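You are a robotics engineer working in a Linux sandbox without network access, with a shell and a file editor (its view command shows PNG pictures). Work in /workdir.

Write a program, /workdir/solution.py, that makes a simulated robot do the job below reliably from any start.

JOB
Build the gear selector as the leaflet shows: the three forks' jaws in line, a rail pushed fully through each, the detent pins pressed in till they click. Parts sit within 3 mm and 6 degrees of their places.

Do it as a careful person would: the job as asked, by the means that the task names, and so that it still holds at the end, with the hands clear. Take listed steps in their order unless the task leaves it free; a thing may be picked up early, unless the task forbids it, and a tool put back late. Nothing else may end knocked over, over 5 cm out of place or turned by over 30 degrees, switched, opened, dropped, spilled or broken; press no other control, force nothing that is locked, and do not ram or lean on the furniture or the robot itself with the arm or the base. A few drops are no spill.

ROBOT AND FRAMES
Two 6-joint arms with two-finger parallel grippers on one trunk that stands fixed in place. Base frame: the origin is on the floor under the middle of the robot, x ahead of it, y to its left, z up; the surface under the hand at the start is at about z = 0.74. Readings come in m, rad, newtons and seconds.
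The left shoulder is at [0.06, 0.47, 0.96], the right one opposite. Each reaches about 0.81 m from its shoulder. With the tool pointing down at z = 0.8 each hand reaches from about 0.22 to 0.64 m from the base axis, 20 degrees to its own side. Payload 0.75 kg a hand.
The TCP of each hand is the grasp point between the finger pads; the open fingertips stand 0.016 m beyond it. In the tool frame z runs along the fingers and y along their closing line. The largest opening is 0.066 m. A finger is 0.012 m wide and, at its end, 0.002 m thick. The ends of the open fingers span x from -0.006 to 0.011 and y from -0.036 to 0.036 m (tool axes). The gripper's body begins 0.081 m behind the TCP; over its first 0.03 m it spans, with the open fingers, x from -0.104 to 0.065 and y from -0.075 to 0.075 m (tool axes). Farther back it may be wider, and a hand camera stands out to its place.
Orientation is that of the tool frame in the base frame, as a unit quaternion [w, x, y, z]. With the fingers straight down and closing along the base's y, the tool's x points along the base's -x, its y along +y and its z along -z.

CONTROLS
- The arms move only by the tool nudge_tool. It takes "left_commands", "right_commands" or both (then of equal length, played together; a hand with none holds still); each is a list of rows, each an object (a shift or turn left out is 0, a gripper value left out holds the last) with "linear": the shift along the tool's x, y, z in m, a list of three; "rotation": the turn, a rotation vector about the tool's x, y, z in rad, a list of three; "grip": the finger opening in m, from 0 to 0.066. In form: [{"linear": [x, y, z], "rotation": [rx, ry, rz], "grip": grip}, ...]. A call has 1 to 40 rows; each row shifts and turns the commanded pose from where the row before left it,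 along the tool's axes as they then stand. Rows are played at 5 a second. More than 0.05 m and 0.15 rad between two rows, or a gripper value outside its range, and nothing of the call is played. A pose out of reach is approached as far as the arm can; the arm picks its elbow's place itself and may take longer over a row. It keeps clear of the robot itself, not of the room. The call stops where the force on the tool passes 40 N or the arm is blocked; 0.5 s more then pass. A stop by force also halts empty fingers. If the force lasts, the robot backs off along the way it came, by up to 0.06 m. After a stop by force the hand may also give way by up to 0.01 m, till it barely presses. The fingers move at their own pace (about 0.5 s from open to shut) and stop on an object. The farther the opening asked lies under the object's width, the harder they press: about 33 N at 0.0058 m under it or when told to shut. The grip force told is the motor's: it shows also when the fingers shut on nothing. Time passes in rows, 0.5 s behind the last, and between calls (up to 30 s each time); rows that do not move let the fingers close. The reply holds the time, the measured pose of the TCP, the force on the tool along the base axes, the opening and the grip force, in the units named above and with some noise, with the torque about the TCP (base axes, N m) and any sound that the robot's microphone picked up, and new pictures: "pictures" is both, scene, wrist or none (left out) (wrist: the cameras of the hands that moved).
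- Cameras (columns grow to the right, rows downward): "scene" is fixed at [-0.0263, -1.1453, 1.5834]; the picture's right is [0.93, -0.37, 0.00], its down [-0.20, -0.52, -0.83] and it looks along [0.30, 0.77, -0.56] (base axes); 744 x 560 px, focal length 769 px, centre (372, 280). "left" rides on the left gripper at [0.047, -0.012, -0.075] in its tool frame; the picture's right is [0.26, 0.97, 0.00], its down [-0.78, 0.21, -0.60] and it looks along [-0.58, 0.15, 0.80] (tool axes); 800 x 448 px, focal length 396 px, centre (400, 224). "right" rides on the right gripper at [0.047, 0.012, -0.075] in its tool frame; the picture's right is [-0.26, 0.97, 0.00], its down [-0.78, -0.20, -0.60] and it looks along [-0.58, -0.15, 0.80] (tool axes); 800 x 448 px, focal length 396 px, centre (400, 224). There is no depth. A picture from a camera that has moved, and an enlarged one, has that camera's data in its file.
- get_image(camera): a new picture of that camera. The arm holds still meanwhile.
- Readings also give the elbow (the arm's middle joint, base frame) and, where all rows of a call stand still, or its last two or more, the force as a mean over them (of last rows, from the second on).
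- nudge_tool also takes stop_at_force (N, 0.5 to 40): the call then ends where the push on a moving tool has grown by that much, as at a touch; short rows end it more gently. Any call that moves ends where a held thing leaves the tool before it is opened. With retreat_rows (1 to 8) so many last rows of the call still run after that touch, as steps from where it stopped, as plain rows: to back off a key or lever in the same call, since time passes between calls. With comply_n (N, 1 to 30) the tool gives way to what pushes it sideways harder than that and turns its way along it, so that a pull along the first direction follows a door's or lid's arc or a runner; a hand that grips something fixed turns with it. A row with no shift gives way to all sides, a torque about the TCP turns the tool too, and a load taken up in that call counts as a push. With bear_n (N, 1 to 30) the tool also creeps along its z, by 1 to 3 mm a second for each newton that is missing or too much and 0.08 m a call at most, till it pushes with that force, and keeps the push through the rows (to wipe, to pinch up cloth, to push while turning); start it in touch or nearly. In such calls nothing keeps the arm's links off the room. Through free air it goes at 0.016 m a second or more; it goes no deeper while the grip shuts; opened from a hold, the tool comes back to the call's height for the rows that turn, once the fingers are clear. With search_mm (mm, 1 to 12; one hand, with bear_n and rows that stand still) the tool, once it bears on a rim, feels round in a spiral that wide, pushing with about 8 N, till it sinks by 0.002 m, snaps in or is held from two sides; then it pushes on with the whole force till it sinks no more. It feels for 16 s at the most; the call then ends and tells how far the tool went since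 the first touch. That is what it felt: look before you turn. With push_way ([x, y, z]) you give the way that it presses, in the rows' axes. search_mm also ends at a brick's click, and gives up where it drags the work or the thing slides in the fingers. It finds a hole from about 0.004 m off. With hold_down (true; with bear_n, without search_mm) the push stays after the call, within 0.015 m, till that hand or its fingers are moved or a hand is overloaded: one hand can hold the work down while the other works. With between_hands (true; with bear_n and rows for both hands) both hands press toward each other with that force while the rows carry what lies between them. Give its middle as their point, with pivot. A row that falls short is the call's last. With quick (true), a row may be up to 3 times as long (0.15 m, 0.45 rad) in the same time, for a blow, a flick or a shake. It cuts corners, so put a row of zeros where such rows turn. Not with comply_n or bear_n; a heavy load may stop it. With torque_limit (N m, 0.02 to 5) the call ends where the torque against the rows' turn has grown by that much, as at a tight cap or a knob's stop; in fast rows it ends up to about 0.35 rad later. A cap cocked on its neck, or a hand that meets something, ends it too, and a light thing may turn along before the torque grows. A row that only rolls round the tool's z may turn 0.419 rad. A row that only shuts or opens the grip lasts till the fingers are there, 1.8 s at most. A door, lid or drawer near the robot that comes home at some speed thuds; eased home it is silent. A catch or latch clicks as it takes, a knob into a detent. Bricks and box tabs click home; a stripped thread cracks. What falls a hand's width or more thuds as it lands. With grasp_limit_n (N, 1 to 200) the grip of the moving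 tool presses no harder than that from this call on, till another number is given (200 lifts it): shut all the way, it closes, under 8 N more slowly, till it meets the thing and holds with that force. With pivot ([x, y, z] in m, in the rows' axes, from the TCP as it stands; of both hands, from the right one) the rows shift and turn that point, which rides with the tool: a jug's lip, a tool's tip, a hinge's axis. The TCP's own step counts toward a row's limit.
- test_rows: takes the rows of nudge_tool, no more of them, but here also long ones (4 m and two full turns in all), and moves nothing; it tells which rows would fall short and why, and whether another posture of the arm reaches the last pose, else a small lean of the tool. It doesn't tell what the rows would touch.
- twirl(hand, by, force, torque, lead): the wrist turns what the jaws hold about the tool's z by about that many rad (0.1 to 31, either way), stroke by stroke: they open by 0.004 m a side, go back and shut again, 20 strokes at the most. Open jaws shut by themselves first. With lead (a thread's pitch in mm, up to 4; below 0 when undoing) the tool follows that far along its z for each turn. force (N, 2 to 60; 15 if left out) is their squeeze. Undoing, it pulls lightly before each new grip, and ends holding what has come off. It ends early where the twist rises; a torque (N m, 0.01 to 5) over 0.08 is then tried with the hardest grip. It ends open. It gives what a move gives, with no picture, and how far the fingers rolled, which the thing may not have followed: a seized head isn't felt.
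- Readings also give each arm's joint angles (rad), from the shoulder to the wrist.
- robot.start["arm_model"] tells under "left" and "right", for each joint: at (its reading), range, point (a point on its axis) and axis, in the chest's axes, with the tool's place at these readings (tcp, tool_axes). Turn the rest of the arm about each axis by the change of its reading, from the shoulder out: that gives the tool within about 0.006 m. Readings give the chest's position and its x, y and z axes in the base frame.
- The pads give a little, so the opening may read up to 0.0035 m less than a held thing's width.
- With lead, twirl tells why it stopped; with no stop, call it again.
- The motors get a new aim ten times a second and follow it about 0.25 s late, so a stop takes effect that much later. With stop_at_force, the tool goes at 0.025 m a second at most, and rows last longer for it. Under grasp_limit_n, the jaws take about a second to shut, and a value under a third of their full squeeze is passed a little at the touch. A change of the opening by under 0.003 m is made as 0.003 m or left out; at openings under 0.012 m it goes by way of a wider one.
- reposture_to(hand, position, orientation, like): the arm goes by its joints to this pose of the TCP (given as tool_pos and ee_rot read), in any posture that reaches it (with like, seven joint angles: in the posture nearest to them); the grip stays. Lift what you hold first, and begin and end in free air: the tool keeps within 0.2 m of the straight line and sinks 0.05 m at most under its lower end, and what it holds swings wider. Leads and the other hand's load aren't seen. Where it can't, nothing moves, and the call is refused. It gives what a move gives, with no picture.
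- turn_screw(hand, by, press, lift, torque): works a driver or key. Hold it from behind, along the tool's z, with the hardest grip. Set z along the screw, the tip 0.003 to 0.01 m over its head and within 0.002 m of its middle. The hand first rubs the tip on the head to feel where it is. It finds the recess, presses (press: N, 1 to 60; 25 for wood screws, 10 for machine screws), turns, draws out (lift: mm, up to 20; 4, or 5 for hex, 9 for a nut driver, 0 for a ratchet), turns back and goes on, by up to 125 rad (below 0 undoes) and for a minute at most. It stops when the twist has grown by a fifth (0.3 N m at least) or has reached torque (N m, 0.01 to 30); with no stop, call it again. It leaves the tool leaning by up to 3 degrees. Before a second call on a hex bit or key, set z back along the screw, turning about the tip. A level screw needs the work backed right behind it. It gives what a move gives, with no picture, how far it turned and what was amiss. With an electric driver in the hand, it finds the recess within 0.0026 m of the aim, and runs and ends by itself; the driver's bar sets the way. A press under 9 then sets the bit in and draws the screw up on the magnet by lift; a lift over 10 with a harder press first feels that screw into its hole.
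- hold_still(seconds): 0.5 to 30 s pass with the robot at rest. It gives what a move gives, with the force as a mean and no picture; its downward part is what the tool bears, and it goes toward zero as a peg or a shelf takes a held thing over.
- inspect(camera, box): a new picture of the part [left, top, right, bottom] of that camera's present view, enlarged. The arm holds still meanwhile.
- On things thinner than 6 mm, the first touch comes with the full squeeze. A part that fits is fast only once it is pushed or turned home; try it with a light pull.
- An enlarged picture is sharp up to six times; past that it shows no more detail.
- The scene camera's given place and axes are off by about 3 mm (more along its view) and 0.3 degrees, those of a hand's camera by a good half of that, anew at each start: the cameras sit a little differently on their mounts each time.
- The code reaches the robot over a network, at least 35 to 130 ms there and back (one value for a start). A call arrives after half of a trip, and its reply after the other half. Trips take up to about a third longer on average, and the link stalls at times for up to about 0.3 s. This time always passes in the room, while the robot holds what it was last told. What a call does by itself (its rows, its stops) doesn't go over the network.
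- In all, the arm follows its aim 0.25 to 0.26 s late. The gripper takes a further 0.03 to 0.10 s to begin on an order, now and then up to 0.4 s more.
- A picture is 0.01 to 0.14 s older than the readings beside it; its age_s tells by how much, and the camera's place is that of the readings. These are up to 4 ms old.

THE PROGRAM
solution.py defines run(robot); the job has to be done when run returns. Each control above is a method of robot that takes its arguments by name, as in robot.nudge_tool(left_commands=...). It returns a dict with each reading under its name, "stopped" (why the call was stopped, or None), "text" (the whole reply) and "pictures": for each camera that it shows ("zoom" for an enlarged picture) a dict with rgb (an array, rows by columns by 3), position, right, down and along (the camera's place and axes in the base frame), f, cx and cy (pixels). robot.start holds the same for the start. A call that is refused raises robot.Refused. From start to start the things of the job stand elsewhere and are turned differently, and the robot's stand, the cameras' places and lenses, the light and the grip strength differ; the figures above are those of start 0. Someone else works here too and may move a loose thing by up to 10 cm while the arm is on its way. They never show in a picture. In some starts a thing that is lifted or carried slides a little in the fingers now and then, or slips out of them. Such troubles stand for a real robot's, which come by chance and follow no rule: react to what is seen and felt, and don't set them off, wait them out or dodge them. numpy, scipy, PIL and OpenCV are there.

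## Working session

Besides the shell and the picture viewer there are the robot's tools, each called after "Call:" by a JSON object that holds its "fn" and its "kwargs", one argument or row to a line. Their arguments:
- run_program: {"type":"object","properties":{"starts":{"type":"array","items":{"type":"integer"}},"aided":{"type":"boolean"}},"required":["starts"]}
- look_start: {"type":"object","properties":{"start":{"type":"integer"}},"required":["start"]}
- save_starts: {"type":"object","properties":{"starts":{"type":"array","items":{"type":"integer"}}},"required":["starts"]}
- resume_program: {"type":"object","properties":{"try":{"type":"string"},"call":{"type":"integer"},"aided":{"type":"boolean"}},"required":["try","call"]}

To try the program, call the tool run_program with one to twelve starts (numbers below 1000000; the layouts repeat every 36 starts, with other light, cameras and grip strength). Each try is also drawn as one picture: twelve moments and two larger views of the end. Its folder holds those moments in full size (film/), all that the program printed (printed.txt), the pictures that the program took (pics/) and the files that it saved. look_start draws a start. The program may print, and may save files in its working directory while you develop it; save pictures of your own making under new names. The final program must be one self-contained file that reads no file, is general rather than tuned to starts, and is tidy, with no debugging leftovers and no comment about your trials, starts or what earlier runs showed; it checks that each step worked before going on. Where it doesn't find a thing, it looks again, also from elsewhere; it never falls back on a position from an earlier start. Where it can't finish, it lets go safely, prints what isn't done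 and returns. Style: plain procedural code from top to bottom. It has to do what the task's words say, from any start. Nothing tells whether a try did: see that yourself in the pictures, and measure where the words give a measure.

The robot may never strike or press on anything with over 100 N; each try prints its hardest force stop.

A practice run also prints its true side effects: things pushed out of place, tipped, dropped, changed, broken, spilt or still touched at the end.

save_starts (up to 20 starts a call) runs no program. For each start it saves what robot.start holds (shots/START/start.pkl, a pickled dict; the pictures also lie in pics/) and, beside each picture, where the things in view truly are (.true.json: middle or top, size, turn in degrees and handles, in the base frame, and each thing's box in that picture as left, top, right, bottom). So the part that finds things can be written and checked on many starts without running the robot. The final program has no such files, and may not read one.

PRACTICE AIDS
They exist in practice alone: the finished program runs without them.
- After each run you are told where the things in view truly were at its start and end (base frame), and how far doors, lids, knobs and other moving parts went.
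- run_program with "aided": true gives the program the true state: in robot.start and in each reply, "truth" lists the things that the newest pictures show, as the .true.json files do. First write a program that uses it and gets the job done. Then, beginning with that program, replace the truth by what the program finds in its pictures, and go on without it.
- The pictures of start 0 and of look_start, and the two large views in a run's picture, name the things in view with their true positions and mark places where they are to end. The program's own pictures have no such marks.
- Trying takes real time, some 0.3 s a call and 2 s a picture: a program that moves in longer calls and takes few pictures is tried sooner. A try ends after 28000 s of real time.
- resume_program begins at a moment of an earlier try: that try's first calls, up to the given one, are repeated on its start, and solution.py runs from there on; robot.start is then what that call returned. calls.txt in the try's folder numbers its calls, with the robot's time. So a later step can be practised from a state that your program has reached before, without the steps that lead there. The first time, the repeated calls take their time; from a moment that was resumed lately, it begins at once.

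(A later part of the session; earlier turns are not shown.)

```bash
cd /workdir; cat dev/lg.sh; bash dev/lg.sh 038_start150 190 | head -150
```

```text
#!/bin/bash
# brief log of a run
grep -v "view call\|  step\|measure_held\|  refit\| grip \|take_hold left\|^part" /workdir/runs/$1*/log.txt | cut -c1-${2:-130}
SURVEY 38
 examined 117 cranked fork [145.3 231.6  62.1] [-0. -0.  1.] short None 
 examined 125 straight fork [290.2 225.5  58.3] [ 0. -0.  1.] short None 
 examined 137 cranked fork [ 85.1 231.7  62.3] [ 0. -0.  1.] short None 
 examined 150 pin [-104.7  -77.     9.6] [ 0.34  0.9  -0.27] short None 
 examined 158 pin [-135.1  243.     9.8] [-0.79  0.61  0.01] short None 
 examined 166 pin [  2.6 324.4   9.3] [ 0.41 -0.91 -0.01] short None 
 examined 180 rail [ -17.8 -282.1    7.6] [ 0.45 -0.9  -0.01] short None 
 examined 190 rail [ 130.1 -270.8   21.8] [0. 1. 0.] short None 
 examined 200 rail [  88.  -270.7   21.9] [0. 1. 0.] short None 
MOVE 207 cra l c3.0(0.6+1.9) w10 tilt 14/14 z99 cpu 245
TROUBLE in make_move 227 the left arm was stopped: stopped in row 9 (left hand): the held thing left the tool; the commanded pose is now the measured one
TROUBLE in tidy_up 227 the cranked fork has slipped out of the fingers
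SURVEY 229
 examined 252 cranked fork [ 85.6 230.9  62.2] [-0.   -0.01  1.  ] short None 
MOVE 259 cra l c3.0(0.6+1.9) w10 tilt 15/14 z99 cpu 251
 crept 302 feed_in left -0.6
    play taken up
    play taken up
 crept 313 feed_in left 0.8
 examined 326 cranked fork [-11.   21.4  78.4] [ 0.01 -0.    1.  ] short 0.5230095266972796 [ 0.  -0.7  0.5]
MOVE 333 str l c5.9(1.4+4.0) w10 tilt 44/45 z99 cpu 259
 crept 379 feed_in left -2.1
 crept 389 feed_in left -0.0
 examined 402 straight fork [  0.3 -20.2  78.4] [ 0. -0.  1.] short 0.4432114043114801 [ 0.2 -0.1  0.4]
MOVE 409 cra l RELAY c5.9(0.6+1.9) w10 tilt 0/0 z99 cpu 267
 crept 444 feed_in left -1.0
 crept 448 feed_in left 0.5
 examined 461 cranked fork [-147.7  -17.9   58.2] [ 0. -0.  1.] short None 
MOVE 468 cra r c3.0(0.6+1.9) w10 tilt 0/0 z99 cpu 272
    play taken up
 crept 508 feed_in left -2.5
 crept 518 feed_in left 0.5
 examined 536 cranked fork [ 11.5 -62.   78.2] [-0.   -0.01  1.  ] short 0.25860316249099924 [0.2 0.4 0.3]
MOVE 543 rai r c1.0(0.4+0.7) w12 tilt 14/14 z69 cpu 289
    play taken up
    play taken up
 crept 590 feed_in left -0.2
 crept 596 feed_in left 0.0
 crept 624 feed_in left -0.0
 examined 639 rail [ 38.1 -80.9  40.2] [-0.  1.  0.] short 66.5525371033621 [  0.2 -66.6  -0. ]
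PUSH_RAIL 646
 crept 674 feed_in left -5.7
 crept 688 feed_in left -0.8
 examined 703 rail [ 38.1 -14.1  40.2] [0. 1. 0.] short -0.1722861726927647 [0.  0.2 0.2]
MOVE 710 rai r c2.2(0.5+0.9) w12 tilt 15/14 z94 cpu 309
 crept 752 feed_in left -0.3
 crept 757 feed_in left -0.3
 crept 775 feed_in left 22.3
 crept 800 feed_in left -5.1
 crept 810 feed_in left -0.3
 examined 829 rail [  -0.  -105.8   40.1] [-0.    1.    0.01] short 91.46604843951344 [  0.1 -91.5  -1.3]
PUSH_RAIL 836
 crept 869 feed_in left -5.7
 crept 888 feed_in left -1.1
 examined 902 rail [  0.2 -13.8  40.1] [ 0.  1. -0.] short -0.517266591217691 [0.2 0.5 0.1]
MOVE 909 rai r c2.2(0.5+0.9) w12 tilt 15/14 z94 cpu 327
TROUBLE in set_down 925 the right arm was stopped: stopped in row 14 (right hand): the held thing left the tool; the commanded pose is now the measured one
TROUBLE in tidy_up 925 the rail has slipped out of the fingers
SURVEY 927
 examined 953 rail [ -39.  -234.9    7.9] [-0.01  1.   -0.01] short None 
MOVE 960 rai r c1.3(0.4+0.9) w12 tilt 16/14 z69 cpu 339
    play taken up
    play taken up
 crept 1013 feed_in left -2.0
 crept 1019 feed_in left -0.2
 crept 1045 feed_in left 7.6
 crept 1071 feed_in left -0.3
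 crept 1077 feed_in left 15.4
 crept 1100 feed_in left -3.3
 crept 1108 feed_in left 13.7
 crept 1131 feed_in left -5.7
 crept 1140 feed_in left 0.1
 examined 1155 rail [-38.4 -83.   40.4] [-0.04  1.   -0.02] short 68.55281613881469 [  3.6 -68.6   3. ]
  bench cranked fork q 0.15 n 576 was 0.51
TROUBLE in examine 1169 the cranked fork isn't where it was
SURVEY 1170
 examined 1198 cranked fork [22.8 44.6 57.7] [0.68 0.56 0.47] short None 
MOVE 1205 cra l c4.2(1.4+2.0) w12 tilt 52/29 z99 cpu 359
    play taken up
 crept 1240 feed_in left 9.5
 crept 1243 feed_in left 19.8
    stir 1244 [-1.3 -0.3 -0.1] [ 6. -7.  5.]
    stir 1245 [-8.4 -2.3  0.8] [-4.  8. -1.]
    stir 1246 [-7.1 -3.3 -0.1] [ 3. -5.  7.]
    stir 1247 [-10.6  -3.5   0.3] [-4.  9. -2.]
    stir 1248 [-9.8 -4.  -0.2] [ 2. -5.  7.]
    stir 1249 [-11.4  -1.4   0.1] [-3.  9. -1.]
    stir 1250 [-9.4 -2.3 -0.3] [ 0. -5.  7.]
    stir 1251 [-7.2 -2.4 -0.1] [-4.  8. -0.]
    stir 1252 [-5.7 -5.3 -0.1] [ 3. -4.  6.]
    stir 1253 [-10.7  -6.8   0.2] [-2.  8. -0.]
    stir 1254 [-10.9  -5.8  -0.3] [ 4. -8.  5.]
    stir 1255 [-12.4   0.8   0.1] [-4.  8. -1.]
    stir 1256 [-12.2  -1.4  -0.1] [-4.  6. -0.]
 crept 1259 feed_in left 19.5
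 crept 1275 feed_in left 10.0
    play taken up
 crept 1279 feed_in left 20.3
    stir 1280 [-1.  0. -0.] [ 6. -8.  3.]
    stir 1281 [-5.8 -2.   1.3] [-1.  6. -2.]
    stir 1282 [-5.2 -3.2  0. ] [ 1. -6.  5.]
    stir 1283 [-6.6 -3.8  4.9] [-3.  9. -2.]
    stir 1284 [-7.4 -2.9  0.5] [ 2. -7.  4.]
    stir 1285 [-8.1 -2.   6.5] [-2.  8. -2.]
    stir 1286 [-7.8 -2.1 -0. ] [ 2. -7.  4.]
    stir 1287 [-4.5 -2.8  5.8] [-3.  8. -2.]
    stir 1288 [-5.8 -6.3  0.5] [ 2. -5. -0.]
    stir 1289 [-8.  -6.3  5.6] [-3.  9. -2.]
    stir 1290 [-8.9 -4.2  0.4] [ 3. -8.  3.]
    stir 1291 [-8.7  0.2  4.6] [-2.  7. -2.]
    stir 1292 [-8.9 -3.8  4.7] [1. 0. 1.]
    play taken up
    play taken up
 crept 1299 feed_in left 20.0
 crept 1316 feed_in left 9.6
    play taken up
 crept 1322 feed_in left 19.7
    stir 1323 [-0.3  0.2 -0. ] [ 6. -6.  4.]
    stir 1324 [-7.1 -0.7  0.5] [-3.  7. -1.]
    stir 1325 [-6.  -2.9  0.2] [ 1. -5.  6.]
    stir 1326 [-8.  -2.5  0.3] [-3.  9. -0.]
    stir 1327 [-7.1 -2.1  0.1] [ 3. -6.  6.]
    stir 1328 [-9.9 -0.7  1. ] [-1.  4.  0.]
    stir 1329 [-8.6 -1.7  0. ] [ 1. -4.  7.]
    stir 1330 [-5.3 -1.3  0.6] [-2.  8. -2.]
    stir 1331 [-3.6 -2.7  0.2] [ 2. -4.  7.]
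    stir 1332 [-9.  -4.4  0.6] [-3.  8. -1.]
    stir 1333 [-8.1 -4.   0.3] [ 4. -8.  7.]
    stir 1334 [-9.   2.5  0.1] [-3.  8. -1.]
    stir 1335 [-8.7 -0.8  0.4] [-1.  1.  1.]
 crept 1338 feed_in left 19.8
 crept 1354 feed_in left 9.8
    play taken up
 crept 1359 feed_in left 19.9
    stir 1360 [-1.7 -0.4  0.1] [ 5. -7.  2.]
    stir 1361 [-3.9 -1.5  6.2] [-2.  6. -0.]
    stir 1362 [-5.1 -3.2  0.3] [ 3. -6.  2.]
    stir 1363 [-4.5 -3.7  7.4] [-3.  9. -2.]
    stir 1364 [-6.9 -3.   0.7] [ 3. -6.  3.]
    stir 1365 [-5.9 -0.7  6.6] [-3.  8. -0.]
    stir 1366 [-6.2 -1.8  0.2] [ 2. -7.  4.]
    stir 1367 [-2.3 -2.5  7.1] [-2.  9. -1.]
    stir 1368 [-4.1 -4.2  0.4] [ 2. -7.  3.]
    stir 1369 [-6.6 -4.4  7.3] [-3.  9. -1.]
    stir 1370 [-7.9 -3.   0.2] [ 2. -8.  2.]
    stir 1371 [-7.1  0.8  6.2] [-3.  6. -1.]
    stir 1372 [-6.6 -2.1  7.2] [-2.  4. -0.]
 crept 1380 feed_in left 19.7
TROUBLE in set_down 1382 the cranked fork doesn't go in
```

View /workdir/runs/038_start150/film.png

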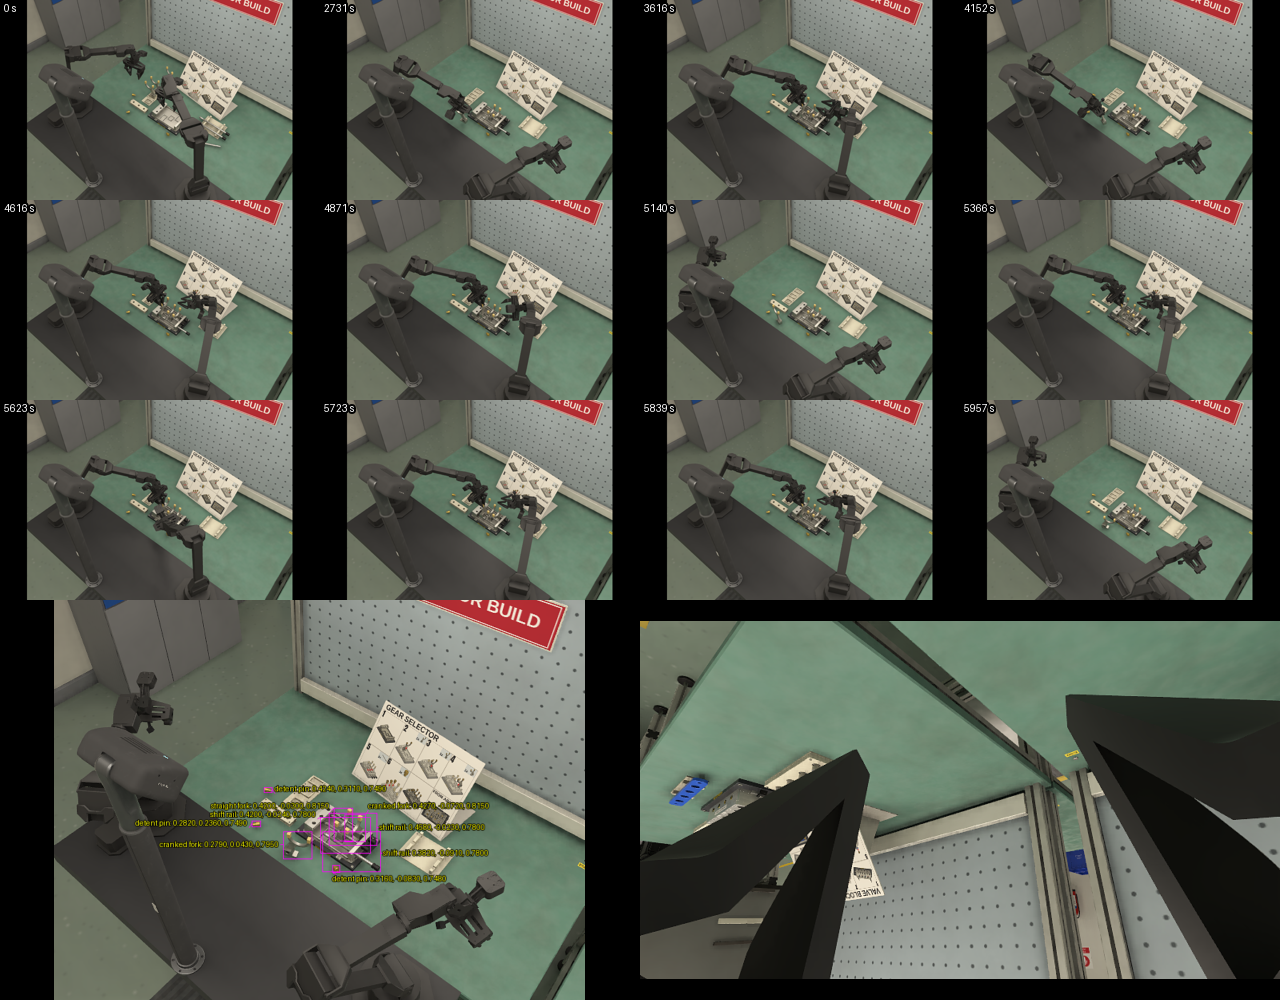

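```bash
cd /workdir; awk '/^MOVE 960/,/^SURVEY 1170/' runs/038_start150/log.txt | grep -v "view call" | cut -c1-150
```

```text
MOVE 960 rai r c1.3(0.4+0.9) w12 tilt 16/14 z69 cpu 339
  refit 964 rail q 0.55 n 83 doubt 2.02 [ 0.9  0.5 -0.8  0.2 -0.2  0. ] r0.55
    step 965 behind 0.0 left 31.6 side [-0.5  0.7  0.3] rot [ 4. -3.  4.] F [1. 0. 2.] 
    step 966 behind 0.0 left 27.1 side [0.1 0.1 0. ] rot [ 4. -2.  5.] F [ 1. -1.  3.] 
    step 967 behind 0.0 left 23.0 side [-0.1 -0.5 -0.1] rot [3. 0. 5.] F [-1. -1.  3.] 
    step 968 behind 0.0 left 19.8 side [-0.1  0.7  0.2] rot [ 5. -2.  6.] F [ 0. -0.  2.] 
    step 969 behind 0.0 left 14.8 side [-0.2 -0.4 -0.1] rot [4. 1. 6.] F [-2. -0.  3.] 
    step 970 behind 0.0 left 10.9 side [-0.7  0.2  0.1] rot [4. 4. 6.] F [ 0. -0.  2.] 
    step 971 behind 0.0 left 7.0 side [-0.7  0.3  0.2] rot [4. 3. 5.] F [-0. -1.  2.] 
    step 972 behind 0.0 left 2.4 side [-1.1 -0.7 -0. ] rot [3. 7. 5.] F [-2. -1.  3.] 
    step 973 behind 0.0 left -0.7 side [-1.7 -0.7  0. ] rot [ 2. 10.  8.] F [-4. -2.  3.] 
    step 974 behind 0.0 left -0.7 side [-1.5 -0.5  0.1] rot [ 2.  9. 10.] F [-3. -2.  3.] 
    step 975 behind 0.0 left -0.8 side [-1.  -0.5  0. ] rot [2. 9. 7.] F [-8. -6.  6.] 
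    step 976 behind 0.0 left -0.9 side [-0.3 -0.1  0. ] rot [3. 9. 7.] F [-6. -3.  3.] 
 crept 976 take_hold left -0.9
 grip 977 right 0 -> 11.0
  measure_held 986 rail q 0.44 n 133 doubt 1.40 [ 0.4 -0.2 -1.9  0.   0.1 -0.1] r0.65 s0.38
  measure_held 992 rail q 0.48 n 239 doubt 0.78 [ 0.8  0.2  0.5 -0.1 -0.7  0.3] r0.63 s0.37 l0.71 l0.45
  measure_held 996 rail q 0.44 n 344 doubt 0.42 [ 0.   0.   0.   0.  -0.  -0.1] r0.63 s0.37 l0.73 l0.46 l0.34
  measure_held 1001 rail q 0.42 n 481 doubt 0.35 [-0.   0.2  0.1  0.   0.  -0.1] r0.61 s0.36 l0.73 l0.46 l0.35 l0.43 l0.35
    play taken up
    step 1004 behind 0.0 left 14.8 side [ 0.9  0.  -2. ] rot [-4.  2. -2.] F [-2. -2. -5.] 
    step 1005 behind 0.0 left 11.9 side [-0.9  0.  -1.8] rot [-4.  3.  1.] F [-1. -1. -4.] 
    step 1006 behind 0.0 left 9.4 side [ 0.5  0.  -0.6] rot [-6.  2. -0.] F [-2. -1. -4.] 
    step 1007 behind 0.0 left 6.6 side [-0.2  0.  -0.3] rot [-7.  2. -1.] F [-2. -1. -4.] 
    play taken up
    step 1009 behind 0.0 left 3.2 side [-0.3  0.  -0.7] rot [-11.   1.  -1.] F [-5. -2. -0.] 
    step 1010 behind 0.0 left -0.2 side [1.1 0.  0.7] rot [-11.  -4.  -2.] F [-5. -3. -0.] 
    step 1011 behind 0.0 left -1.0 side [1.1 0.  1.1] rot [-9. -4. -1.] F [-1. -1. -0.] 
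    step 1012 behind 0.0 left -1.6 side [0.5 0.  1.5] rot [-7. -4.  2.] F [-1.  0.  0.] 
    step 1013 behind 0.0 left -2.0 side [0.2 0.  0.7] rot [-6. -3.  2.] F [-2. -1.  1.] 
 crept 1013 feed_in left -2.0
    step 1014 behind 0.0 left 9.6 side [-0.7  0.  -0.3] rot [-7. -2.  3.] F [-1. -1. -0.] 
    step 1015 behind 0.0 left 8.7 side [-1.1  0.  -1.4] rot [-8.  1.  0.] F [-4. -4.  1.] 
    step 1016 behind 1.2 left 4.7 side [ 0.1  0.  -0.3] rot [-8. -1. -3.] F [-5. -3. -1.] 
    step 1017 behind 0.0 left 3.2 side [ 0.1  0.  -0.6] rot [-8. -1. -6.] F [-4. -2.  0.] 
    step 1018 behind 0.0 left 0.3 side [ 0.1  0.  -0.8] rot [-8. -1. -3.] F [-3. -2.  1.] 
    step 1019 behind 0.0 left -0.2 side [ 0.2  0.  -0.8] rot [-8. -1. -5.] F [-2. -2.  0.] 
 crept 1019 feed_in left -0.2
    step 1020 behind 0.0 left 118.2 side [0.2 0.  0.1] rot [-7. -2.  2.] F [-5. -3. -1.] 
    step 1021 behind 0.0 left 113.2 side [0.1 0.  0.2] rot [-6. -1.  2.] F [-5. -4.  0.] 
    step 1022 behind 0.0 left 108.9 side [ 0.7  0.  -0.1] rot [-7. -3.  5.] F [-5. -3.  0.] 
    step 1023 behind 0.0 left 103.8 side [ 0.3  0.  -0.3] rot [-5. -2.  3.] F [-5. -3. -0.] 
    step 1024 behind 0.0 left 98.4 side [-0.1  0.  -0.3] rot [-5. -1.  2.] F [-4. -3.  1.] 
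    step 1025 behind 0.0 left 93.8 side [ 0.4  0.  -0.7] rot [-6. -3.  3.] F [-5. -3.  0.] 
    step 1026 behind 0.0 left 89.4 side [ 0.7  0.  -0.6] rot [-6. -3.  3.] F [-5. -3. -2.] 
    step 1027 behind 0.0 left 84.4 side [ 0.7  0.  -0.3] rot [-7. -4.  2.] F [-6. -3. -1.] 
    step 1028 behind 0.0 left 79.2 side [ 0.5  0.  -1. ] rot [-1.  1.  1.] F [-6. -3. -0.] 
    step 1029 behind 0.0 left 75.1 side [ 0.9  0.  -0.6] rot [0. 1. 1.] F [-5. -3.  1.] 
    step 1030 behind 0.0 left 69.5 side [ 0.3  0.  -0.8] rot [-1.  1.  1.] F [-5. -4. -0.] 
    step 1031 behind 0.0 left 65.2 side [ 1.   0.  -0.9] rot [ 1. -1.  3.] F [-6. -4.  0.] 
    step 1032 behind 0.0 left 60.9 side [ 0.5  0.  -0.9] rot [-1. -1. -0.] F [-5. -4. -1.] 
    step 1033 behind 0.0 left 54.8 side [ 0.7  0.  -0.9] rot [-3. -2.  2.] F [-6. -4.  0.] 
    step 1034 behind 0.0 left 50.1 side [ 0.7  0.  -0.8] rot [-4. -3.  2.] F [-5. -4. -1.] 
    step 1035 behind 0.0 left 45.8 side [ 0.5  0.  -0.9] rot [-4. -3.  1.] F [-6. -5. -0.] 
    step 1036 behind 0.0 left 40.8 side [ 0.5  0.  -0.8] rot [-5. -4.  1.] F [-5. -4. -1.] 
    step 1037 behind 0.0 left 35.9 side [ 0.5  0.  -0.9] rot [-6. -4.  1.] F [-5. -4.  1.] 
    step 1038 behind 0.0 left 31.4 side [ 0.7  0.  -0.8] rot [-7. -5.  1.] F [-5. -4. -0.] 
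    step 1039 behind 0.0 left 26.7 side [ 0.8  0.  -1. ] rot [-7. -7.  3.] F [-6. -5.  1.] 
    step 1040 behind 0.0 left 22.3 side [ 0.5  0.  -1.1] rot [-2. -2. -1.] F [-6. -6.  1.] 
    step 1041 behind 0.0 left 17.5 side [ 0.8  0.  -0.9] rot [-0. -0. -4.] F [-6. -6.  2.] 
    step 1042 behind 0.0 left 12.6 side [ 0.4  0.  -0.7] rot [-1. -1. -7.] F [-5. -5.  0.] 
    step 1043 behind 0.0 left 8.1 side [ 0.5  0.  -0.8] rot [-3. -0. -6.] F [-8. -9.  4.] 
    step 1044 behind 0.0 left 7.9 side [ 0.6  0.  -1.1] rot [-13.   4.  -5.] F [-12. -15.   7.] 
    step 1045 behind 4.6 left 7.6 side [ 0.7  0.  -1.6] rot [-21.   8.  -5.] F [-14. -21.  12.] 
 crept 1045 feed_in left 7.6
  measure_held 1054 rail q 0.57 n 237 doubt 0.57 [-1.  -0.6 -1.1  0.1 -1.4 -0.4] r0.61 s0.58 s0.55
  measure_held 1060 rail q 0.55 n 304 doubt 0.43 [ 0.   0.5  0.7 -0.1 -0.7  0.4] r0.64 s0.59 s0.56 l0.35 l0.47
  measure_held 1065 rail q 0.44 n 430 doubt 0.41 [-0.1  0.   1.  -0.1 -0.6  0.3] r0.64 s0.58 s0.52 l0.35 l0.48 l0.30 l0.16
  measure_held 1070 rail q 0.40 n 553 doubt 0.33 [ 1.3  0.3 -0.7  0.  -1.3  0. ] r0.58 s0.35 s0.32 l0.27 l0.49 l0.58 l0.35 l0.56 l0.34
 crept 1071 feed_in left -0.3
    step 1072 behind 0.0 left 28.0 side [-0.3  0.   3.9] rot [ 9.  5. -5.] F [-2. -5.  1.] 
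    step 1073 behind 0.0 left 21.8 side [-0.   0.   2.7] rot [-0. -1.  2.] F [-2. -4.  3.] 
    step 1074 behind 0.0 left 19.7 side [ 0.2  0.  -0. ] rot [-7. -0.  1.] F [-4. -8.  2.] 
    step 1075 behind 1.9 left 15.9 side [ 0.3  0.  -2. ] rot [-11.   1.   4.] F [-5. -8.  2.] 
    step 1076 behind 1.1 left 15.7 side [ 0.3  0.  -2.4] rot [-20.   8.   2.] F [ -9. -17.   5.] 
    step 1077 behind 5.8 left 15.4 side [ 0.3  0.  -2.8] rot [-28.  11.   4.] F [-13. -23.   9.] 
 crept 1077 feed_in left 15.4
  measure_held 1086 rail q 0.56 n 228 doubt 0.57 [-1.2 -0.5 -0.5  0.   2.4 -0.2] r0.62 s0.57 s0.53
  measure_held 1091 rail q 0.49 n 377 doubt 0.55 [ 0.5  0.6  1.2 -0.2 -1.3  0.7] r0.59 s0.54 s0.46 l0.61 l0.35
  measure_held 1095 rail q 0.48 n 446 doubt 0.42 [ 0.2 -0.3 -0.3  0.1  0.4 -0.3] r0.61 s0.53 s0.46 l0.59 l0.32 l0.52
  measure_held 1099 rail q 0.49 n 515 doubt 0.37 [ 0.1 -0.1 -0.1  0.   0.1 -0.1] r0.61 s0.52 s0.47 l0.58 l0.32 l0.52 l0.54
 crept 1100 feed_in left -3.3
    step 1101 behind 0.0 left 34.0 side [-0.2  0.   1.7] rot [ 5. -2.  4.] F [-2. -4.  2.] 
    step 1102 behind 0.0 left 29.5 side [-0.3  0.   1.2] rot [ 3. -4.  6.] F [-4. -5.  2.] 
    step 1103 behind 0.0 left 24.0 side [0.2 0.  0.2] rot [ 0. -5.  6.] F [-5. -6.  3.] 
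    step 1104 behind 0.0 left 19.9 side [ 0.2  0.  -0.2] rot [-4. -2.  8.] F [-4. -8.  3.] 
    step 1105 behind 0.0 left 15.9 side [ 0.1  0.  -1.7] rot [-7. -3.  8.] F [-4. -7.  2.] 
    step 1106 behind 0.0 left 15.6 side [ 0.4  0.  -2.4] rot [-15.   2.   6.] F [ -7. -14.   4.] 
    step 1107 behind 4.6 left 15.2 side [ 0.4  0.  -2.8] rot [-24.   5.   8.] F [-12. -22.  11.] 
    step 1108 behind 9.0 left 13.7 side [ 0.5  0.  -3.5] rot [-31.   7.   7.] F [-12. -24.  10.] 
 crept 1108 feed_in left 13.7
  measure_held 1117 rail q 0.56 n 222 doubt 0.60 [-2.9 -0.4 -2.   0.1  2.8 -0.5] r0.59 s0.57 s0.53
  measure_held 1122 rail q 0.48 n 373 doubt 0.56 [ 1.   0.5  1.  -0.2 -1.6  0.8] r0.59 s0.51 s0.46 l0.61 l0.35
  measure_held 1126 rail q 0.43 n 474 doubt 0.38 [ 0.3  0.1 -0.1  0.1  0.1 -0.3] r0.59 s0.46 s0.44 l0.62 l0.37 l0.33
  measure_held 1130 rail q 0.41 n 589 doubt 0.34 [ 0.4  0.1 -0.   0.1  0.  -0.2] r0.58 s0.43 s0.41 l0.59 l0.36 l0.37 l0.33
 crept 1131 feed_in left -5.7
    step 1132 behind 0.0 left 32.3 side [-0.2  0.   1.8] rot [ 2. -4.  0.] F [-4. -5.  1.] 
    step 1133 behind 0.0 left 27.9 side [-0.3  0.   1. ] rot [ 1. -2.  1.] F [-3. -5.  1.] 
    step 1134 behind 0.0 left 24.3 side [-0.3  0.   0.4] rot [-1. -4.  1.] F [-3. -5.  2.] 
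    step 1135 behind 0.0 left 19.6 side [-0.1  0.   0.1] rot [-5. -4.  2.] F [-3. -5.  1.] 
    step 1136 behind 0.0 left 15.4 side [-0.1  0.   0.1] rot [-6. -4.  1.] F [-4. -6.  1.] 
    step 1137 behind 0.0 left 9.6 side [ 0.2  0.  -0. ] rot [-7. -5.  5.] F [-5. -5.  2.] 
    step 1138 behind 0.0 left 5.4 side [ 0.5  0.  -0.1] rot [-9. -7.  7.] F [-5. -7.  2.] 
    step 1139 behind 0.0 left 1.7 side [ 0.5  0.  -0.1] rot [-11. -11.  14.] F [-5. -9.  6.] 
    step 1140 behind 0.0 left 0.1 side [0.5 0.  0.1] rot [-12. -10.  16.] F [ -5. -10.   5.] 
 crept 1140 feed_in left 0.1
 grip 1142 right 22 -> 22.2
  refit 1155 rail q 0.52 n 518 doubt 0.30 [-1.3 -1.4 -1.6 -1.2  0.5 -0. ] s0.57 s0.56 r0.48 r0.42
  refit 1155 rail q 0.22 n 445 doubt 0.34 [ 1.2  2.5 66.6  1.5 -1.6  0.6] s0.18 s0.18 r0.27 r0.26
  refit 1155 rail q 0.21 n 451 doubt 0.35 [ 1.7  2.5 66.2  1.5 -1.9  0.6] s0.18 s0.17 r0.27 r0.26
  refit 1155 rail q 0.20 n 457 doubt 0.36 [ 1.9  2.  62.5  0.9 -1.7  0.6] s0.18 s0.18 r0.24 r0.23
  refit 1155 rail q 0.52 n 520 doubt 0.30 [-1.2 -1.4 -1.6 -1.1  0.5  0.6] s0.57 s0.56 r0.48 r0.42
 examined 1155 rail [-38.4 -83.   40.4] [-0.04  1.   -0.02] short 68.55281613881469 [  3.6 -68.6   3. ]
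  bench cranked fork q 0.15 n 576 was 0.51
  refit 1169 cranked fork q 0.13 n 652 doubt 0.37 [-1.4 -0.2 -1.5 -0.6  1.4 -1.8] s0.10 l0.17
  refit 1169 cranked fork q 0.13 n 634 doubt 0.38 [-1.2 -0.6 -1.5 -1.2  0.9 -0.9] s0.08 l0.17
  refit 1169 cranked fork q 0.12 n 634 doubt 0.37 [ 0.2 -0.8  1.5 -1.1 -1.1  0.9] s0.09 l0.15
  refit 1169 cranked fork q 0.09 n 647 doubt 0.37 [ 0.1  0.   6.1 -0.  -0.8  0.2] s0.07 l0.12
  refit 1169 cranked fork q 0.13 n 640 doubt 0.38 [-1.4 -1.  -1.1 -2.   0.9 -1.6] s0.08 l0.17
TROUBLE in examine 1169 the cranked fork isn't where it was
SURVEY 1170
```

```bash
cd /workdir; cat src/40_motion.py; sed -n 1,110p src/20_models.py
```

```text
# ------------------------------------------------------------------------------------------------ motion
# The joints lag behind their aims by a sag and by friction, which depends on the way they last moved. Each
# aim is set ahead by that lag; what error remains is trimmed out on the last stretch of a fine move.

LAG_BY_TORQUE = np.array([0, 3.25, 1.2, 10, 5, 10]) * 1e-3
LAG_MIDDLE = np.array([0, 1.0, 2.0, 0, 0, 0]) * 1e-3
FRICTION = np.array([2.6, 8.0, 6.0, 3.0, 3.0, 2.5]) * 1e-3
FRICTION_BY_TORQUE = np.array([0, 1.65, 0.3, 0, 0, 0]) * 1e-3
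FULLY_OPEN = 66.0


def read_joints(reply, hand):
    """The joint readings, which come in coarse steps, refined by the tool's and the elbow's."""
    q = np.array(reply[hand + "_joint angles"])[JOINT_INDEX] * JOINT_SIGN[hand]
    frames = links(hand, q)
    twists, tool, elbow = joint_twists(frames), frames[-1][:3, 3], frames[2][:3, 3]
    turned = Rotation.from_quat(np.roll(reply[hand + "_ee_rot"], -1)) * Rotation.from_matrix(frames[-1][:3, :3]).inv()
    miss = np.r_[1000 * np.array(reply[hand + "_tool_pos"]) - tool, 1000 * np.array(reply[hand + "_elbow"]) - elbow,
                 turned.as_rotvec(), np.zeros(6)]
    slopes = np.r_[twists[:3] + np.cross(twists[3:].T, tool).T, (twists[:3] + np.cross(twists[3:].T, elbow).T) * (1, 1, 0, 0, 0, 0),
                   twists[3:], np.eye(6)]
    weights = np.repeat([10, 3, 1200, 1600, 1600], 3)
    return q + np.linalg.lstsq(slopes * weights[:, None], miss * weights, rcond=None)[0]


def note(reply):
    """Takes in the readings of a reply."""
    for hand, arm in S.arm.items():
        arm.reading = read_joints(reply, hand)
        arm.opening, arm.force = 1000 * reply[hand + "_opening"], np.array(reply[hand + "_ft_force"])
        if arm.held is not None:
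            arm.held.T = tool_pose(hand) @ inv(arm.held.grasp)
    heard = reply["text"].partition("heard:")[2]
    S.clicked = S.clicked or "snap" in heard or "click" in heard
    return reply


def gravity_torques(hand, q):
    frames = links(hand, q)
    lumps = ((frames[2][:3, 3], 0.80, 2), (frames[3][:3, 3], 0.78, 3), (frames[4][:3, 3], 0.38, 6))
    twists, torques = joint_twists(frames), np.zeros(6)
    for point, mass, joints in lumps:
        weight = -9.81e-3 * mass * Z
        torques[:joints] += (np.r_[weight, np.cross(point, weight)] @ twists)[:joints]
    return torques


def lag(hand, reading, way):
    """Reading less aim for joints that have last moved this way (1 or -1, or 0 for slack ones)."""
    torques = gravity_torques(hand, reading)
    return LAG_MIDDLE + LAG_BY_TORQUE * torques - way * (FRICTION + FRICTION_BY_TORQUE * abs(torques))


def reposture(hand, reading):
    """Goes by the joints to a posture as it reads; this also makes the commanded pose known."""
    arm = S.arm[hand]
    T = links(hand, reading)[-1]
    like = np.insert(reading * JOINT_SIGN[hand], 2, 0.0)
    arm.way = np.sign(reading - arm.reading)
    note(S.robot.reposture_to(hand=hand, position=list(T[:3, 3] / 1000), like=list(like),
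                              orientation=list(np.roll(Rotation.from_matrix(T[:3, :3]).as_quat(), 1))))
    arm.command, arm.aim, arm.planned, arm.trim, arm.synced = T, reading, arm.reading, np.eye(4), True


def rows_to(hand, aim, steady=False):
    """The rows that take the commanded pose on to a posture. The robot keeps four decimals of each.

    The arm follows small turns only in jerks, so a steady move leaves them out.
    """
    arm = S.arm[hand]
    step = to_twist(inv(arm.command) @ arm.trim @ links(hand, aim)[-1])
    if (norm(step[:3]) > 48 or norm(step[3:]) > 0.14) and abs(aim - arm.aim).max() > 0.01:
        return rows_to(hand, (arm.aim + aim) / 2) + rows_to(hand, aim)
    step = np.r_[step[:3].round(1), step[3:].round(4) * (not steady or norm(step[3:]) > 0.009)]
    arm.command, arm.aim = arm.command @ from_twist(step), aim
    return [{"linear": list(step[:3] / 1000), "rotation": list(step[3:])}]


def follow(hand, path, grip=None, steady=False):
    """Moves through true postures, one a row."""
    arm, rows = S.arm[hand], []
    for reading in np.array(path) - S.errors[JOINT_ERRORS[hand]]:
        change = reading - arm.planned
        moving = (change * arm.way > 0) | (abs(change) > 0.002)
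        way = np.where(moving, np.sign(change), arm.way)
        ahead = lag(hand, reading, way)
        if not rows and way[1] != arm.way[1]:
            rows += rows_to(hand, np.where(way != arm.way, arm.planned - ahead, arm.aim))
        rows += rows_to(hand, np.where(moving, reading - ahead, arm.aim), steady)
        arm.planned, arm.way = np.where(moving, reading, arm.planned), way
    if grip is not None:
        rows[0]["grip"] = grip / 1000
    play(hand, rows + [{}])


def play(hand, rows):
    for k in range(0, len(rows), 40):
        reply = note(S.robot.nudge_tool(**{hand + "_commands": rows[k:k + 40]}))
        if reply["stopped"]:
            S.arm[hand].synced = False
            raise Trouble(f"the {hand} arm was stopped: {reply['stopped']}")


def joint_steps(hand, nodes, speed=28.0):
    """Postures along straight joint moves through nodes, so many mm a row, easing in and out.

    With the elbow nearly straight it goes more slowly, as the joints' drag then reads as a large force.
    """
    fine = np.concatenate([np.linspace(a, b, 20, endpoint=False) for a, b in zip(nodes, nodes[1:])] + [nodes[-1:]])
    places = links(hand, fine)[-1][:, :3, 3]
    effort = np.maximum(norm(np.diff(places, axis=0), axis=1), 260 * norm(np.diff(fine, axis=0), axis=1))
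    covered = np.r_[0, np.cumsum(effort * np.interp(fine[1:, 2], (0.8, 1.2), (2.5, 1.0)) + 1e-9)]
    count = int(covered[-1] / speed) + 3
    pace = np.minimum(1, np.minimum(np.arange(count) + 1, count - np.arange(count)) / 3)
    spots = np.cumsum(pace) / pace.sum() * covered[-1]
    return np.array([np.interp(spots, covered, column) for column in fine.T]).T


def straight_steps(hand, start, end, step=8.0):
    """Postures along the straight line between two world poses of the tool."""
    twist = to_twist(inv(start) @ end)
    count = int(max(norm(twist[:3]), 200 * norm(twist[3:])) / step) + 1
    return posture_for(hand, np.array([start @ from_twist(twist * (k + 1) / count) for k in range(count)]))


def go_straight(hand, end, step=8.0, grip=None):
    if not S.arm[hand].synced:
        reposture(hand, S.arm[hand].reading)
    follow(hand, straight_steps(hand, tool_pose(hand), end, step), grip, steady=True)


def about(point, spin):
    """The turn by a rotation vector about a point."""
    return pose(point) @ from_twist(np.r_[NOTHING, spin]) @ pose(-point)


def steer(hand, advance, correction):
    """Moves the aim on by a small shift and a small correction, both in the world; the correction stays."""
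    arm, before = S.arm[hand], S.arm[hand].reading
    arm.trim = inv(S.base) @ correction @ S.base @ arm.trim
    step = to_twist(inv(arm.command) @ inv(S.base) @ pose(advance) @ correction @ S.base @ arm.command)
    step = np.r_[step[:3].round(1), step[3:].round(4)]
    arm.command = arm.command @ from_twist(step)
    arm.aim = solve_joints(hand, inv(arm.trim) @ arm.command)
    play(hand, [{"linear": list(step[:3] / 1000), "rotation": list(step[3:])}, {}])
    arm.planned, arm.way = arm.reading, np.where(abs(arm.reading - before) > 0.0015, np.sign(arm.reading - before), arm.way)


def take_up_play(hand, goal):
    """Moves the shoulder's aim across the joint's wide play if the shoulder has to turn round to reach a pose."""
    arm = S.arm[hand]
    wanted = (posture_for(hand, goal) - posture(hand))[1]
    way = np.sign(wanted)
    slack = way * (arm.reading - lag(hand, arm.reading, way) - solve_joints(hand, arm.command))[1]
    if abs(wanted) > 0.002 and slack > 0.013:
        arm.way[1] = way
        play(hand, rows_to(hand, arm.aim + way * (slack - 0.007) * np.eye(6)[1]))


def creep(hand, end, way, key, step, lead, beyond=0.0, slack=0.0):
    """Steers a key point of the moving tool along the line that leads to a pose, and on beyond it.

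    It ends early when the tool is held up and the aim has got ahead by the lead. Sideways errors within the
    slack are left to what guides the tool. Gives the distance that is left.
    """
    behind, patience = 0.0, 3
    while True:
        tool = tool_pose(hand)
        miss = carry(end, key) - carry(tool, key)
        left, spin = miss @ way, to_twist(end @ inv(tool))[3:]
        aside, there = miss - left * way, left < 0.3 - beyond
        if behind >= (lead if left > 0 else min(lead, 2.5)) or (there and (slack or norm(aside) < 0.9 or not patience)):
            return left
        spin *= 0.8 * (norm(spin) > 0.008 and left > (25 if slack else 3 * step) and behind < step / 2)
        advance, patience = (0, patience - 1) if there else (min(step, max(left + beyond, 0.8)), patience)
        correction = pose(0.6 * max(norm(aside) - slack, 0) * unit(aside)) @ about(carry(tool, key), spin)
        if advance:
            take_up_play(hand, pose(advance * way) @ correction @ tool)
        steer(hand, advance * way, correction)
        resisted = advance * (1.0 if S.arm[hand].force @ way < -3 else 0.4)
        behind = max(0.0, behind + resisted - 1.5 * (carry(tool_pose(hand), key) - carry(tool, key)) @ way)


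def feel_in(hand, way):
    """Has the robot feel round for the hole with the peg that it holds, and push it in gently."""
    arm = S.arm[hand]
    ahead = links(hand, posture_for(hand, pose(5 * way) @ tool_pose(hand)) - S.errors[JOINT_ERRORS[hand]])[-1]
    push_way = unit((inv(links(hand, arm.reading)[-1]) @ ahead)[:3, 3])
    arm.synced = False
    note(S.robot.nudge_tool(**{hand + "_commands": [{}] * 3}, bear_n=9, search_mm=3, push_way=list(push_way)))


def stir(hand, way, key):
    """Wriggles a held fork that has caught on a rim, under the push that it has, till it slips on."""
    start, last = carry(tool_pose(hand), key), np.eye(4)
    across = along_z(NOTHING, way, X)
    for k in range(12):
        wriggle = pose(carry(across @ turn(2, 1.1 * k), (0.5 + 0.3 * k) * X)) @ about(start, (-1) ** k * min(0.02 + 0.005 * k, 0.04) * way)
        steer(hand, NOTHING, wriggle @ inv(last))
        last = wriggle
        if (carry(tool_pose(hand), key) - start) @ way > 1.5:
            break
    steer(hand, NOTHING, inv(last))


def lean_on(hand, key, force):
    """Moves the aim so that the soft joints press a key point of the tool down with a few newtons nearer to a force."""
    arm = S.arm[hand]
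    frames = links(hand, arm.reading)
    more = np.clip(force * Z - arm.force, -6, 6) * (0.6, 0.6, 1) / 1000
    torques = np.r_[more, np.cross(carry(frames[-1], key), more)] @ joint_twists(frames)
    play(hand, rows_to(hand, arm.aim - LAG_BY_TORQUE * torques) + [{}])


def relax(hand):
    """Sets the aim to where the arm pushes on nothing."""
    arm = S.arm[hand]
    if not arm.synced:
        reposture(hand, arm.reading)
    arm.planned, arm.way, arm.trim = arm.reading, np.zeros(6), np.eye(4)
    note(S.robot.nudge_tool(**{hand + "_commands": rows_to(hand, arm.reading - lag(hand, arm.reading, 0)) + [{}]}))


def set_grip(hand, opening):
    note(S.robot.nudge_tool(**{hand + "_commands": [{"grip": opening / 1000}, {}, {}]}))
    return S.arm[hand].opening


def picture_from(camera):
    note(S.robot.hold_still(seconds=0.5))
    return localise(make_view(camera, S.robot.get_image(camera=camera)["pictures"][camera]))


def enlarge(view, corners):
    """An enlarged part of what a camera shows, which has just given this view."""
    zoom = make_view(view.camera, S.robot.inspect(camera=view.camera, box=[int(c) for c in corners])["pictures"]["zoom"])
    zoom.T = view.T @ inv(view.told) @ zoom.told
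    return zoom


def close_views(camera, part):
    """A camera's enlarged views of those details of a part that it should see."""
    view, model, views = picture_from(camera), MODELS[part.kind], []
    shown = shown_edges(model, part.T, view, np.concatenate([view.arms, all_screens(part)]))
    for middle, radius in model.details:
        pixel, depth = project(view, carry(part.T, middle))
        if depth < 25 or (norm(shown.points - middle, axis=1) < radius).sum() < 10:
            continue
        half = view.size * np.clip(radius * view.f / depth / view.size[1], 1 / 12, 1 / 2)
        low = np.clip(pixel - half, 0, view.size - 2 * half)
        if half[1] < 0.4 * view.size[1]:
            views.append(enlarge(view, [*low, *(low + 2 * half)]))
        elif not any(view is other for other in views):
            views.append(view)
    return views


# ------------------------------------------------------------------------------------------------ models
# An edge sample has six rows: its place, its direction, the normals of the two faces that meet there, the
# side that is known to be brighter, and (1, 0, 0) if it shows only as an outline.

NOTHING = np.zeros(3)


def line_edges(a, b, normals=(NOTHING, NOTHING), bright=NOTHING, smooth=False, trim=0.0, step=3.0):
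    a, b = np.array(a, float), np.array(b, float)
    length = norm(b - a)
    count = max(1, round((length - 2 * trim) / step))
    spots = trim + (np.arange(count) + 0.5) / count * (length - 2 * trim)
    return [(a + s * unit(b - a), unit(b - a), *normals, bright, smooth * X) for s in spots]


def circle_edges(middle, normal, radius, bright=0, count=16):
    rays = [np.cos(a) * X + np.sin(a) * np.cross(normal, X) for a in np.arange(count) * 2 * np.pi / count]
    return [(middle + radius * r, np.cross(normal, r), normal, normal, bright * r, NOTHING) for r in rays]


def rectangle_edges(x0, x1, y0, y1, z, bright=0, trim=2.0):
    corners = [(x0, y0, z), (x1, y0, z), (x1, y1, z), (x0, y1, z)]
    return [e for k, out in enumerate((-Y, X, Y, -X))
            for e in line_edges(corners[k], corners[(k + 1) % 4], bright=bright * out, trim=trim)]


def loft_edges(rings, step=2.0):
    """The convex edges of a solid that runs through rings of corners, counterclockwise about its axis."""
    rings = np.array(rings, float)
    ahead = np.roll(rings, -1, axis=1)
    axis = unit(rings[-1].mean(0) - rings[0].mean(0))
    sides = unit(np.cross(ahead[:-1] - rings[:-1], rings[1:] - rings[:-1]))
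    faces = np.concatenate([[0 * rings[0] - axis], sides, [0 * rings[0] + axis]])
    found = []
    for k, m in np.ndindex(rings.shape[:2]):
        found.append((rings[k, m], ahead[k, m], faces[k, m], faces[k + 1, m], -1))
        if k < len(sides):
            found.append((rings[k, m], rings[k + 1, m], sides[k, m - 1], sides[k, m], 1))
    return [e for a, b, n1, n2, sense in found if sense * np.cross(n1, n2) @ (b - a) > 1e-6
            for e in line_edges(a, b, (n1, n2), smooth=n1 @ n2 > 0.9, step=step)]


def slab_edges(outline, half):
    """A solid with this outline in x and z, reaching so far to both sides in y."""
    return loft_edges([[(x, y, z) for x, z in outline] for y in (half, -half)])


def round_edges(profile, step=2.0):
    """A solid of revolution about z from its (z, radius) corners."""
    angles = np.arange(24) * 2 * np.pi / 24
    return loft_edges([np.c_[r * np.cos(angles), r * np.sin(angles), 0 * angles + z] for z, r in profile], step)


def make_model(edges, boxes, core=1.0, **more):
    """The boxes hold the thing; shrunk, and narrowed to the core of a round thing, they hide what is behind.

    A part also has a middle, a key point that goes in first, and details (place, radius) worth a close look.
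    """
    boxes = np.concatenate(boxes)
    screens = boxes.copy()
    screens[:, 4] = np.maximum(screens[:, 4] * (core, core, 1) - 0.4, 0.1)
    return Record(edges=np.array(edges), boxes=boxes, screens=screens, **more)


FLOOR, BORE_HEIGHT, BRIDGE_TOP, POCKET_TOP, RACK_HEIGHT = 20.0, 40.0, 60.0, 28.0, 21.5
WALL_FACE, PIN_ROW = -101.8, 70.0
LANES = (-38.0, 0.0, 38.0)
POCKET_ROWS = (22.0, -20.0, -62.0)


def fixture_model():
    """The housing on its plate, with the three racks beside it."""
    edges, boxes = [], []

    def block(x0, x1, y0, y1, z0, z1, trim=2.0, foot=0, posts=False):
        boxes.append(box(x0, x1, y0, y1, z0, z1))
        edges.extend(rectangle_edges(x0, x1, y0, y1, z1, trim=trim))
        if foot is not None:
            edges.extend(rectangle_edges(x0, x1, y0, y1, max(z0, 0.5), foot, trim))
        for x, y in product((x0, x1), (y0, y1)) if posts else ():
            edges.extend(line_edges((x, y, z0), (x, y, z1), trim=trim))

    def pocket(x0, x1, y0, y1, z0, z1, wall=3.0):
        edges.extend(rectangle_edges(x0, x1, y0, y1, z1) + rectangle_edges(x0, x1, y0, y1, z0)
                     + rectangle_edges(x0 + wall, x1 - wall, y0 + wall, y1 - wall, z1 - 1.2, trim=1.5))
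        boxes.extend([box(x0, x0 + wall, y0, y1, z0, z1), box(x1 - wall, x1, y0, y1, z0, z1),
                      box(x0, x1, y0, y0 + wall, z0, z1), box(x0, x1, y1 - wall, y1, z0, z1)])

    block(-75.8, 75.8, -121.8, 121.8, 0, 12.1, foot=1, posts=True)
    block(-64, 64, -107.1, 101.1, 12.1, 19.9, trim=6, foot=-1)
    block(-57.9, 57.9, WALL_FACE, -88.2, FLOOR, 54.8, trim=4, posts=True)
    block(-57.9, 57.9, 82.8, 95.8, FLOOR, 60.1, trim=4, posts=True)
    block(-57.9, 57.9, 58, 82.8, 49.2, 60.1, trim=4, posts=True)
    for side in (-1, 1):
        block(*sorted((side * 57.5, side * 60.6)), -88.2, 82.8, FLOOR, 29.8, trim=4)
        for y in (-114, 114):
            edges += circle_edges(np.array([side * 68, y, 14.8]), Z, 4.0, -1, 8)
        for y in (-60, 55):
            edges += circle_edges(np.array([side * 70, y, 18.9]), Z, 3.0, 0, 8)
            boxes.append(box(side * 62, side * 75, y - 6, y + 6, 12, 19))
    for x in LANES:
        edges += circle_edges(np.array([x, PIN_ROW, 59.4]), Z, 6.1, 1)
        for y, normal in ((WALL_FACE, -Y), (-88.2, Y), (95.8, Y)):
            edges += circle_edges(np.array([x, y, BORE_HEIGHT]), normal, 7.6)
    for (x0, x1), y in zip(((-57.2, -4.7), (-19.2, 19.2), (4.7, 57.2)), POCKET_ROWS):
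        pocket(x0, x1, y - 15.3, y + 15.3, FLOOR, POCKET_TOP)

    block(1, 169, 173.1, 247, 0, 4.1, foot=None)
    for x, y1 in ((25, 225.8), (85, 240.3), (145, 240.3)):
        pocket(x - 15.5, x + 15.5, 187, y1, 4.1, 12.5)
```

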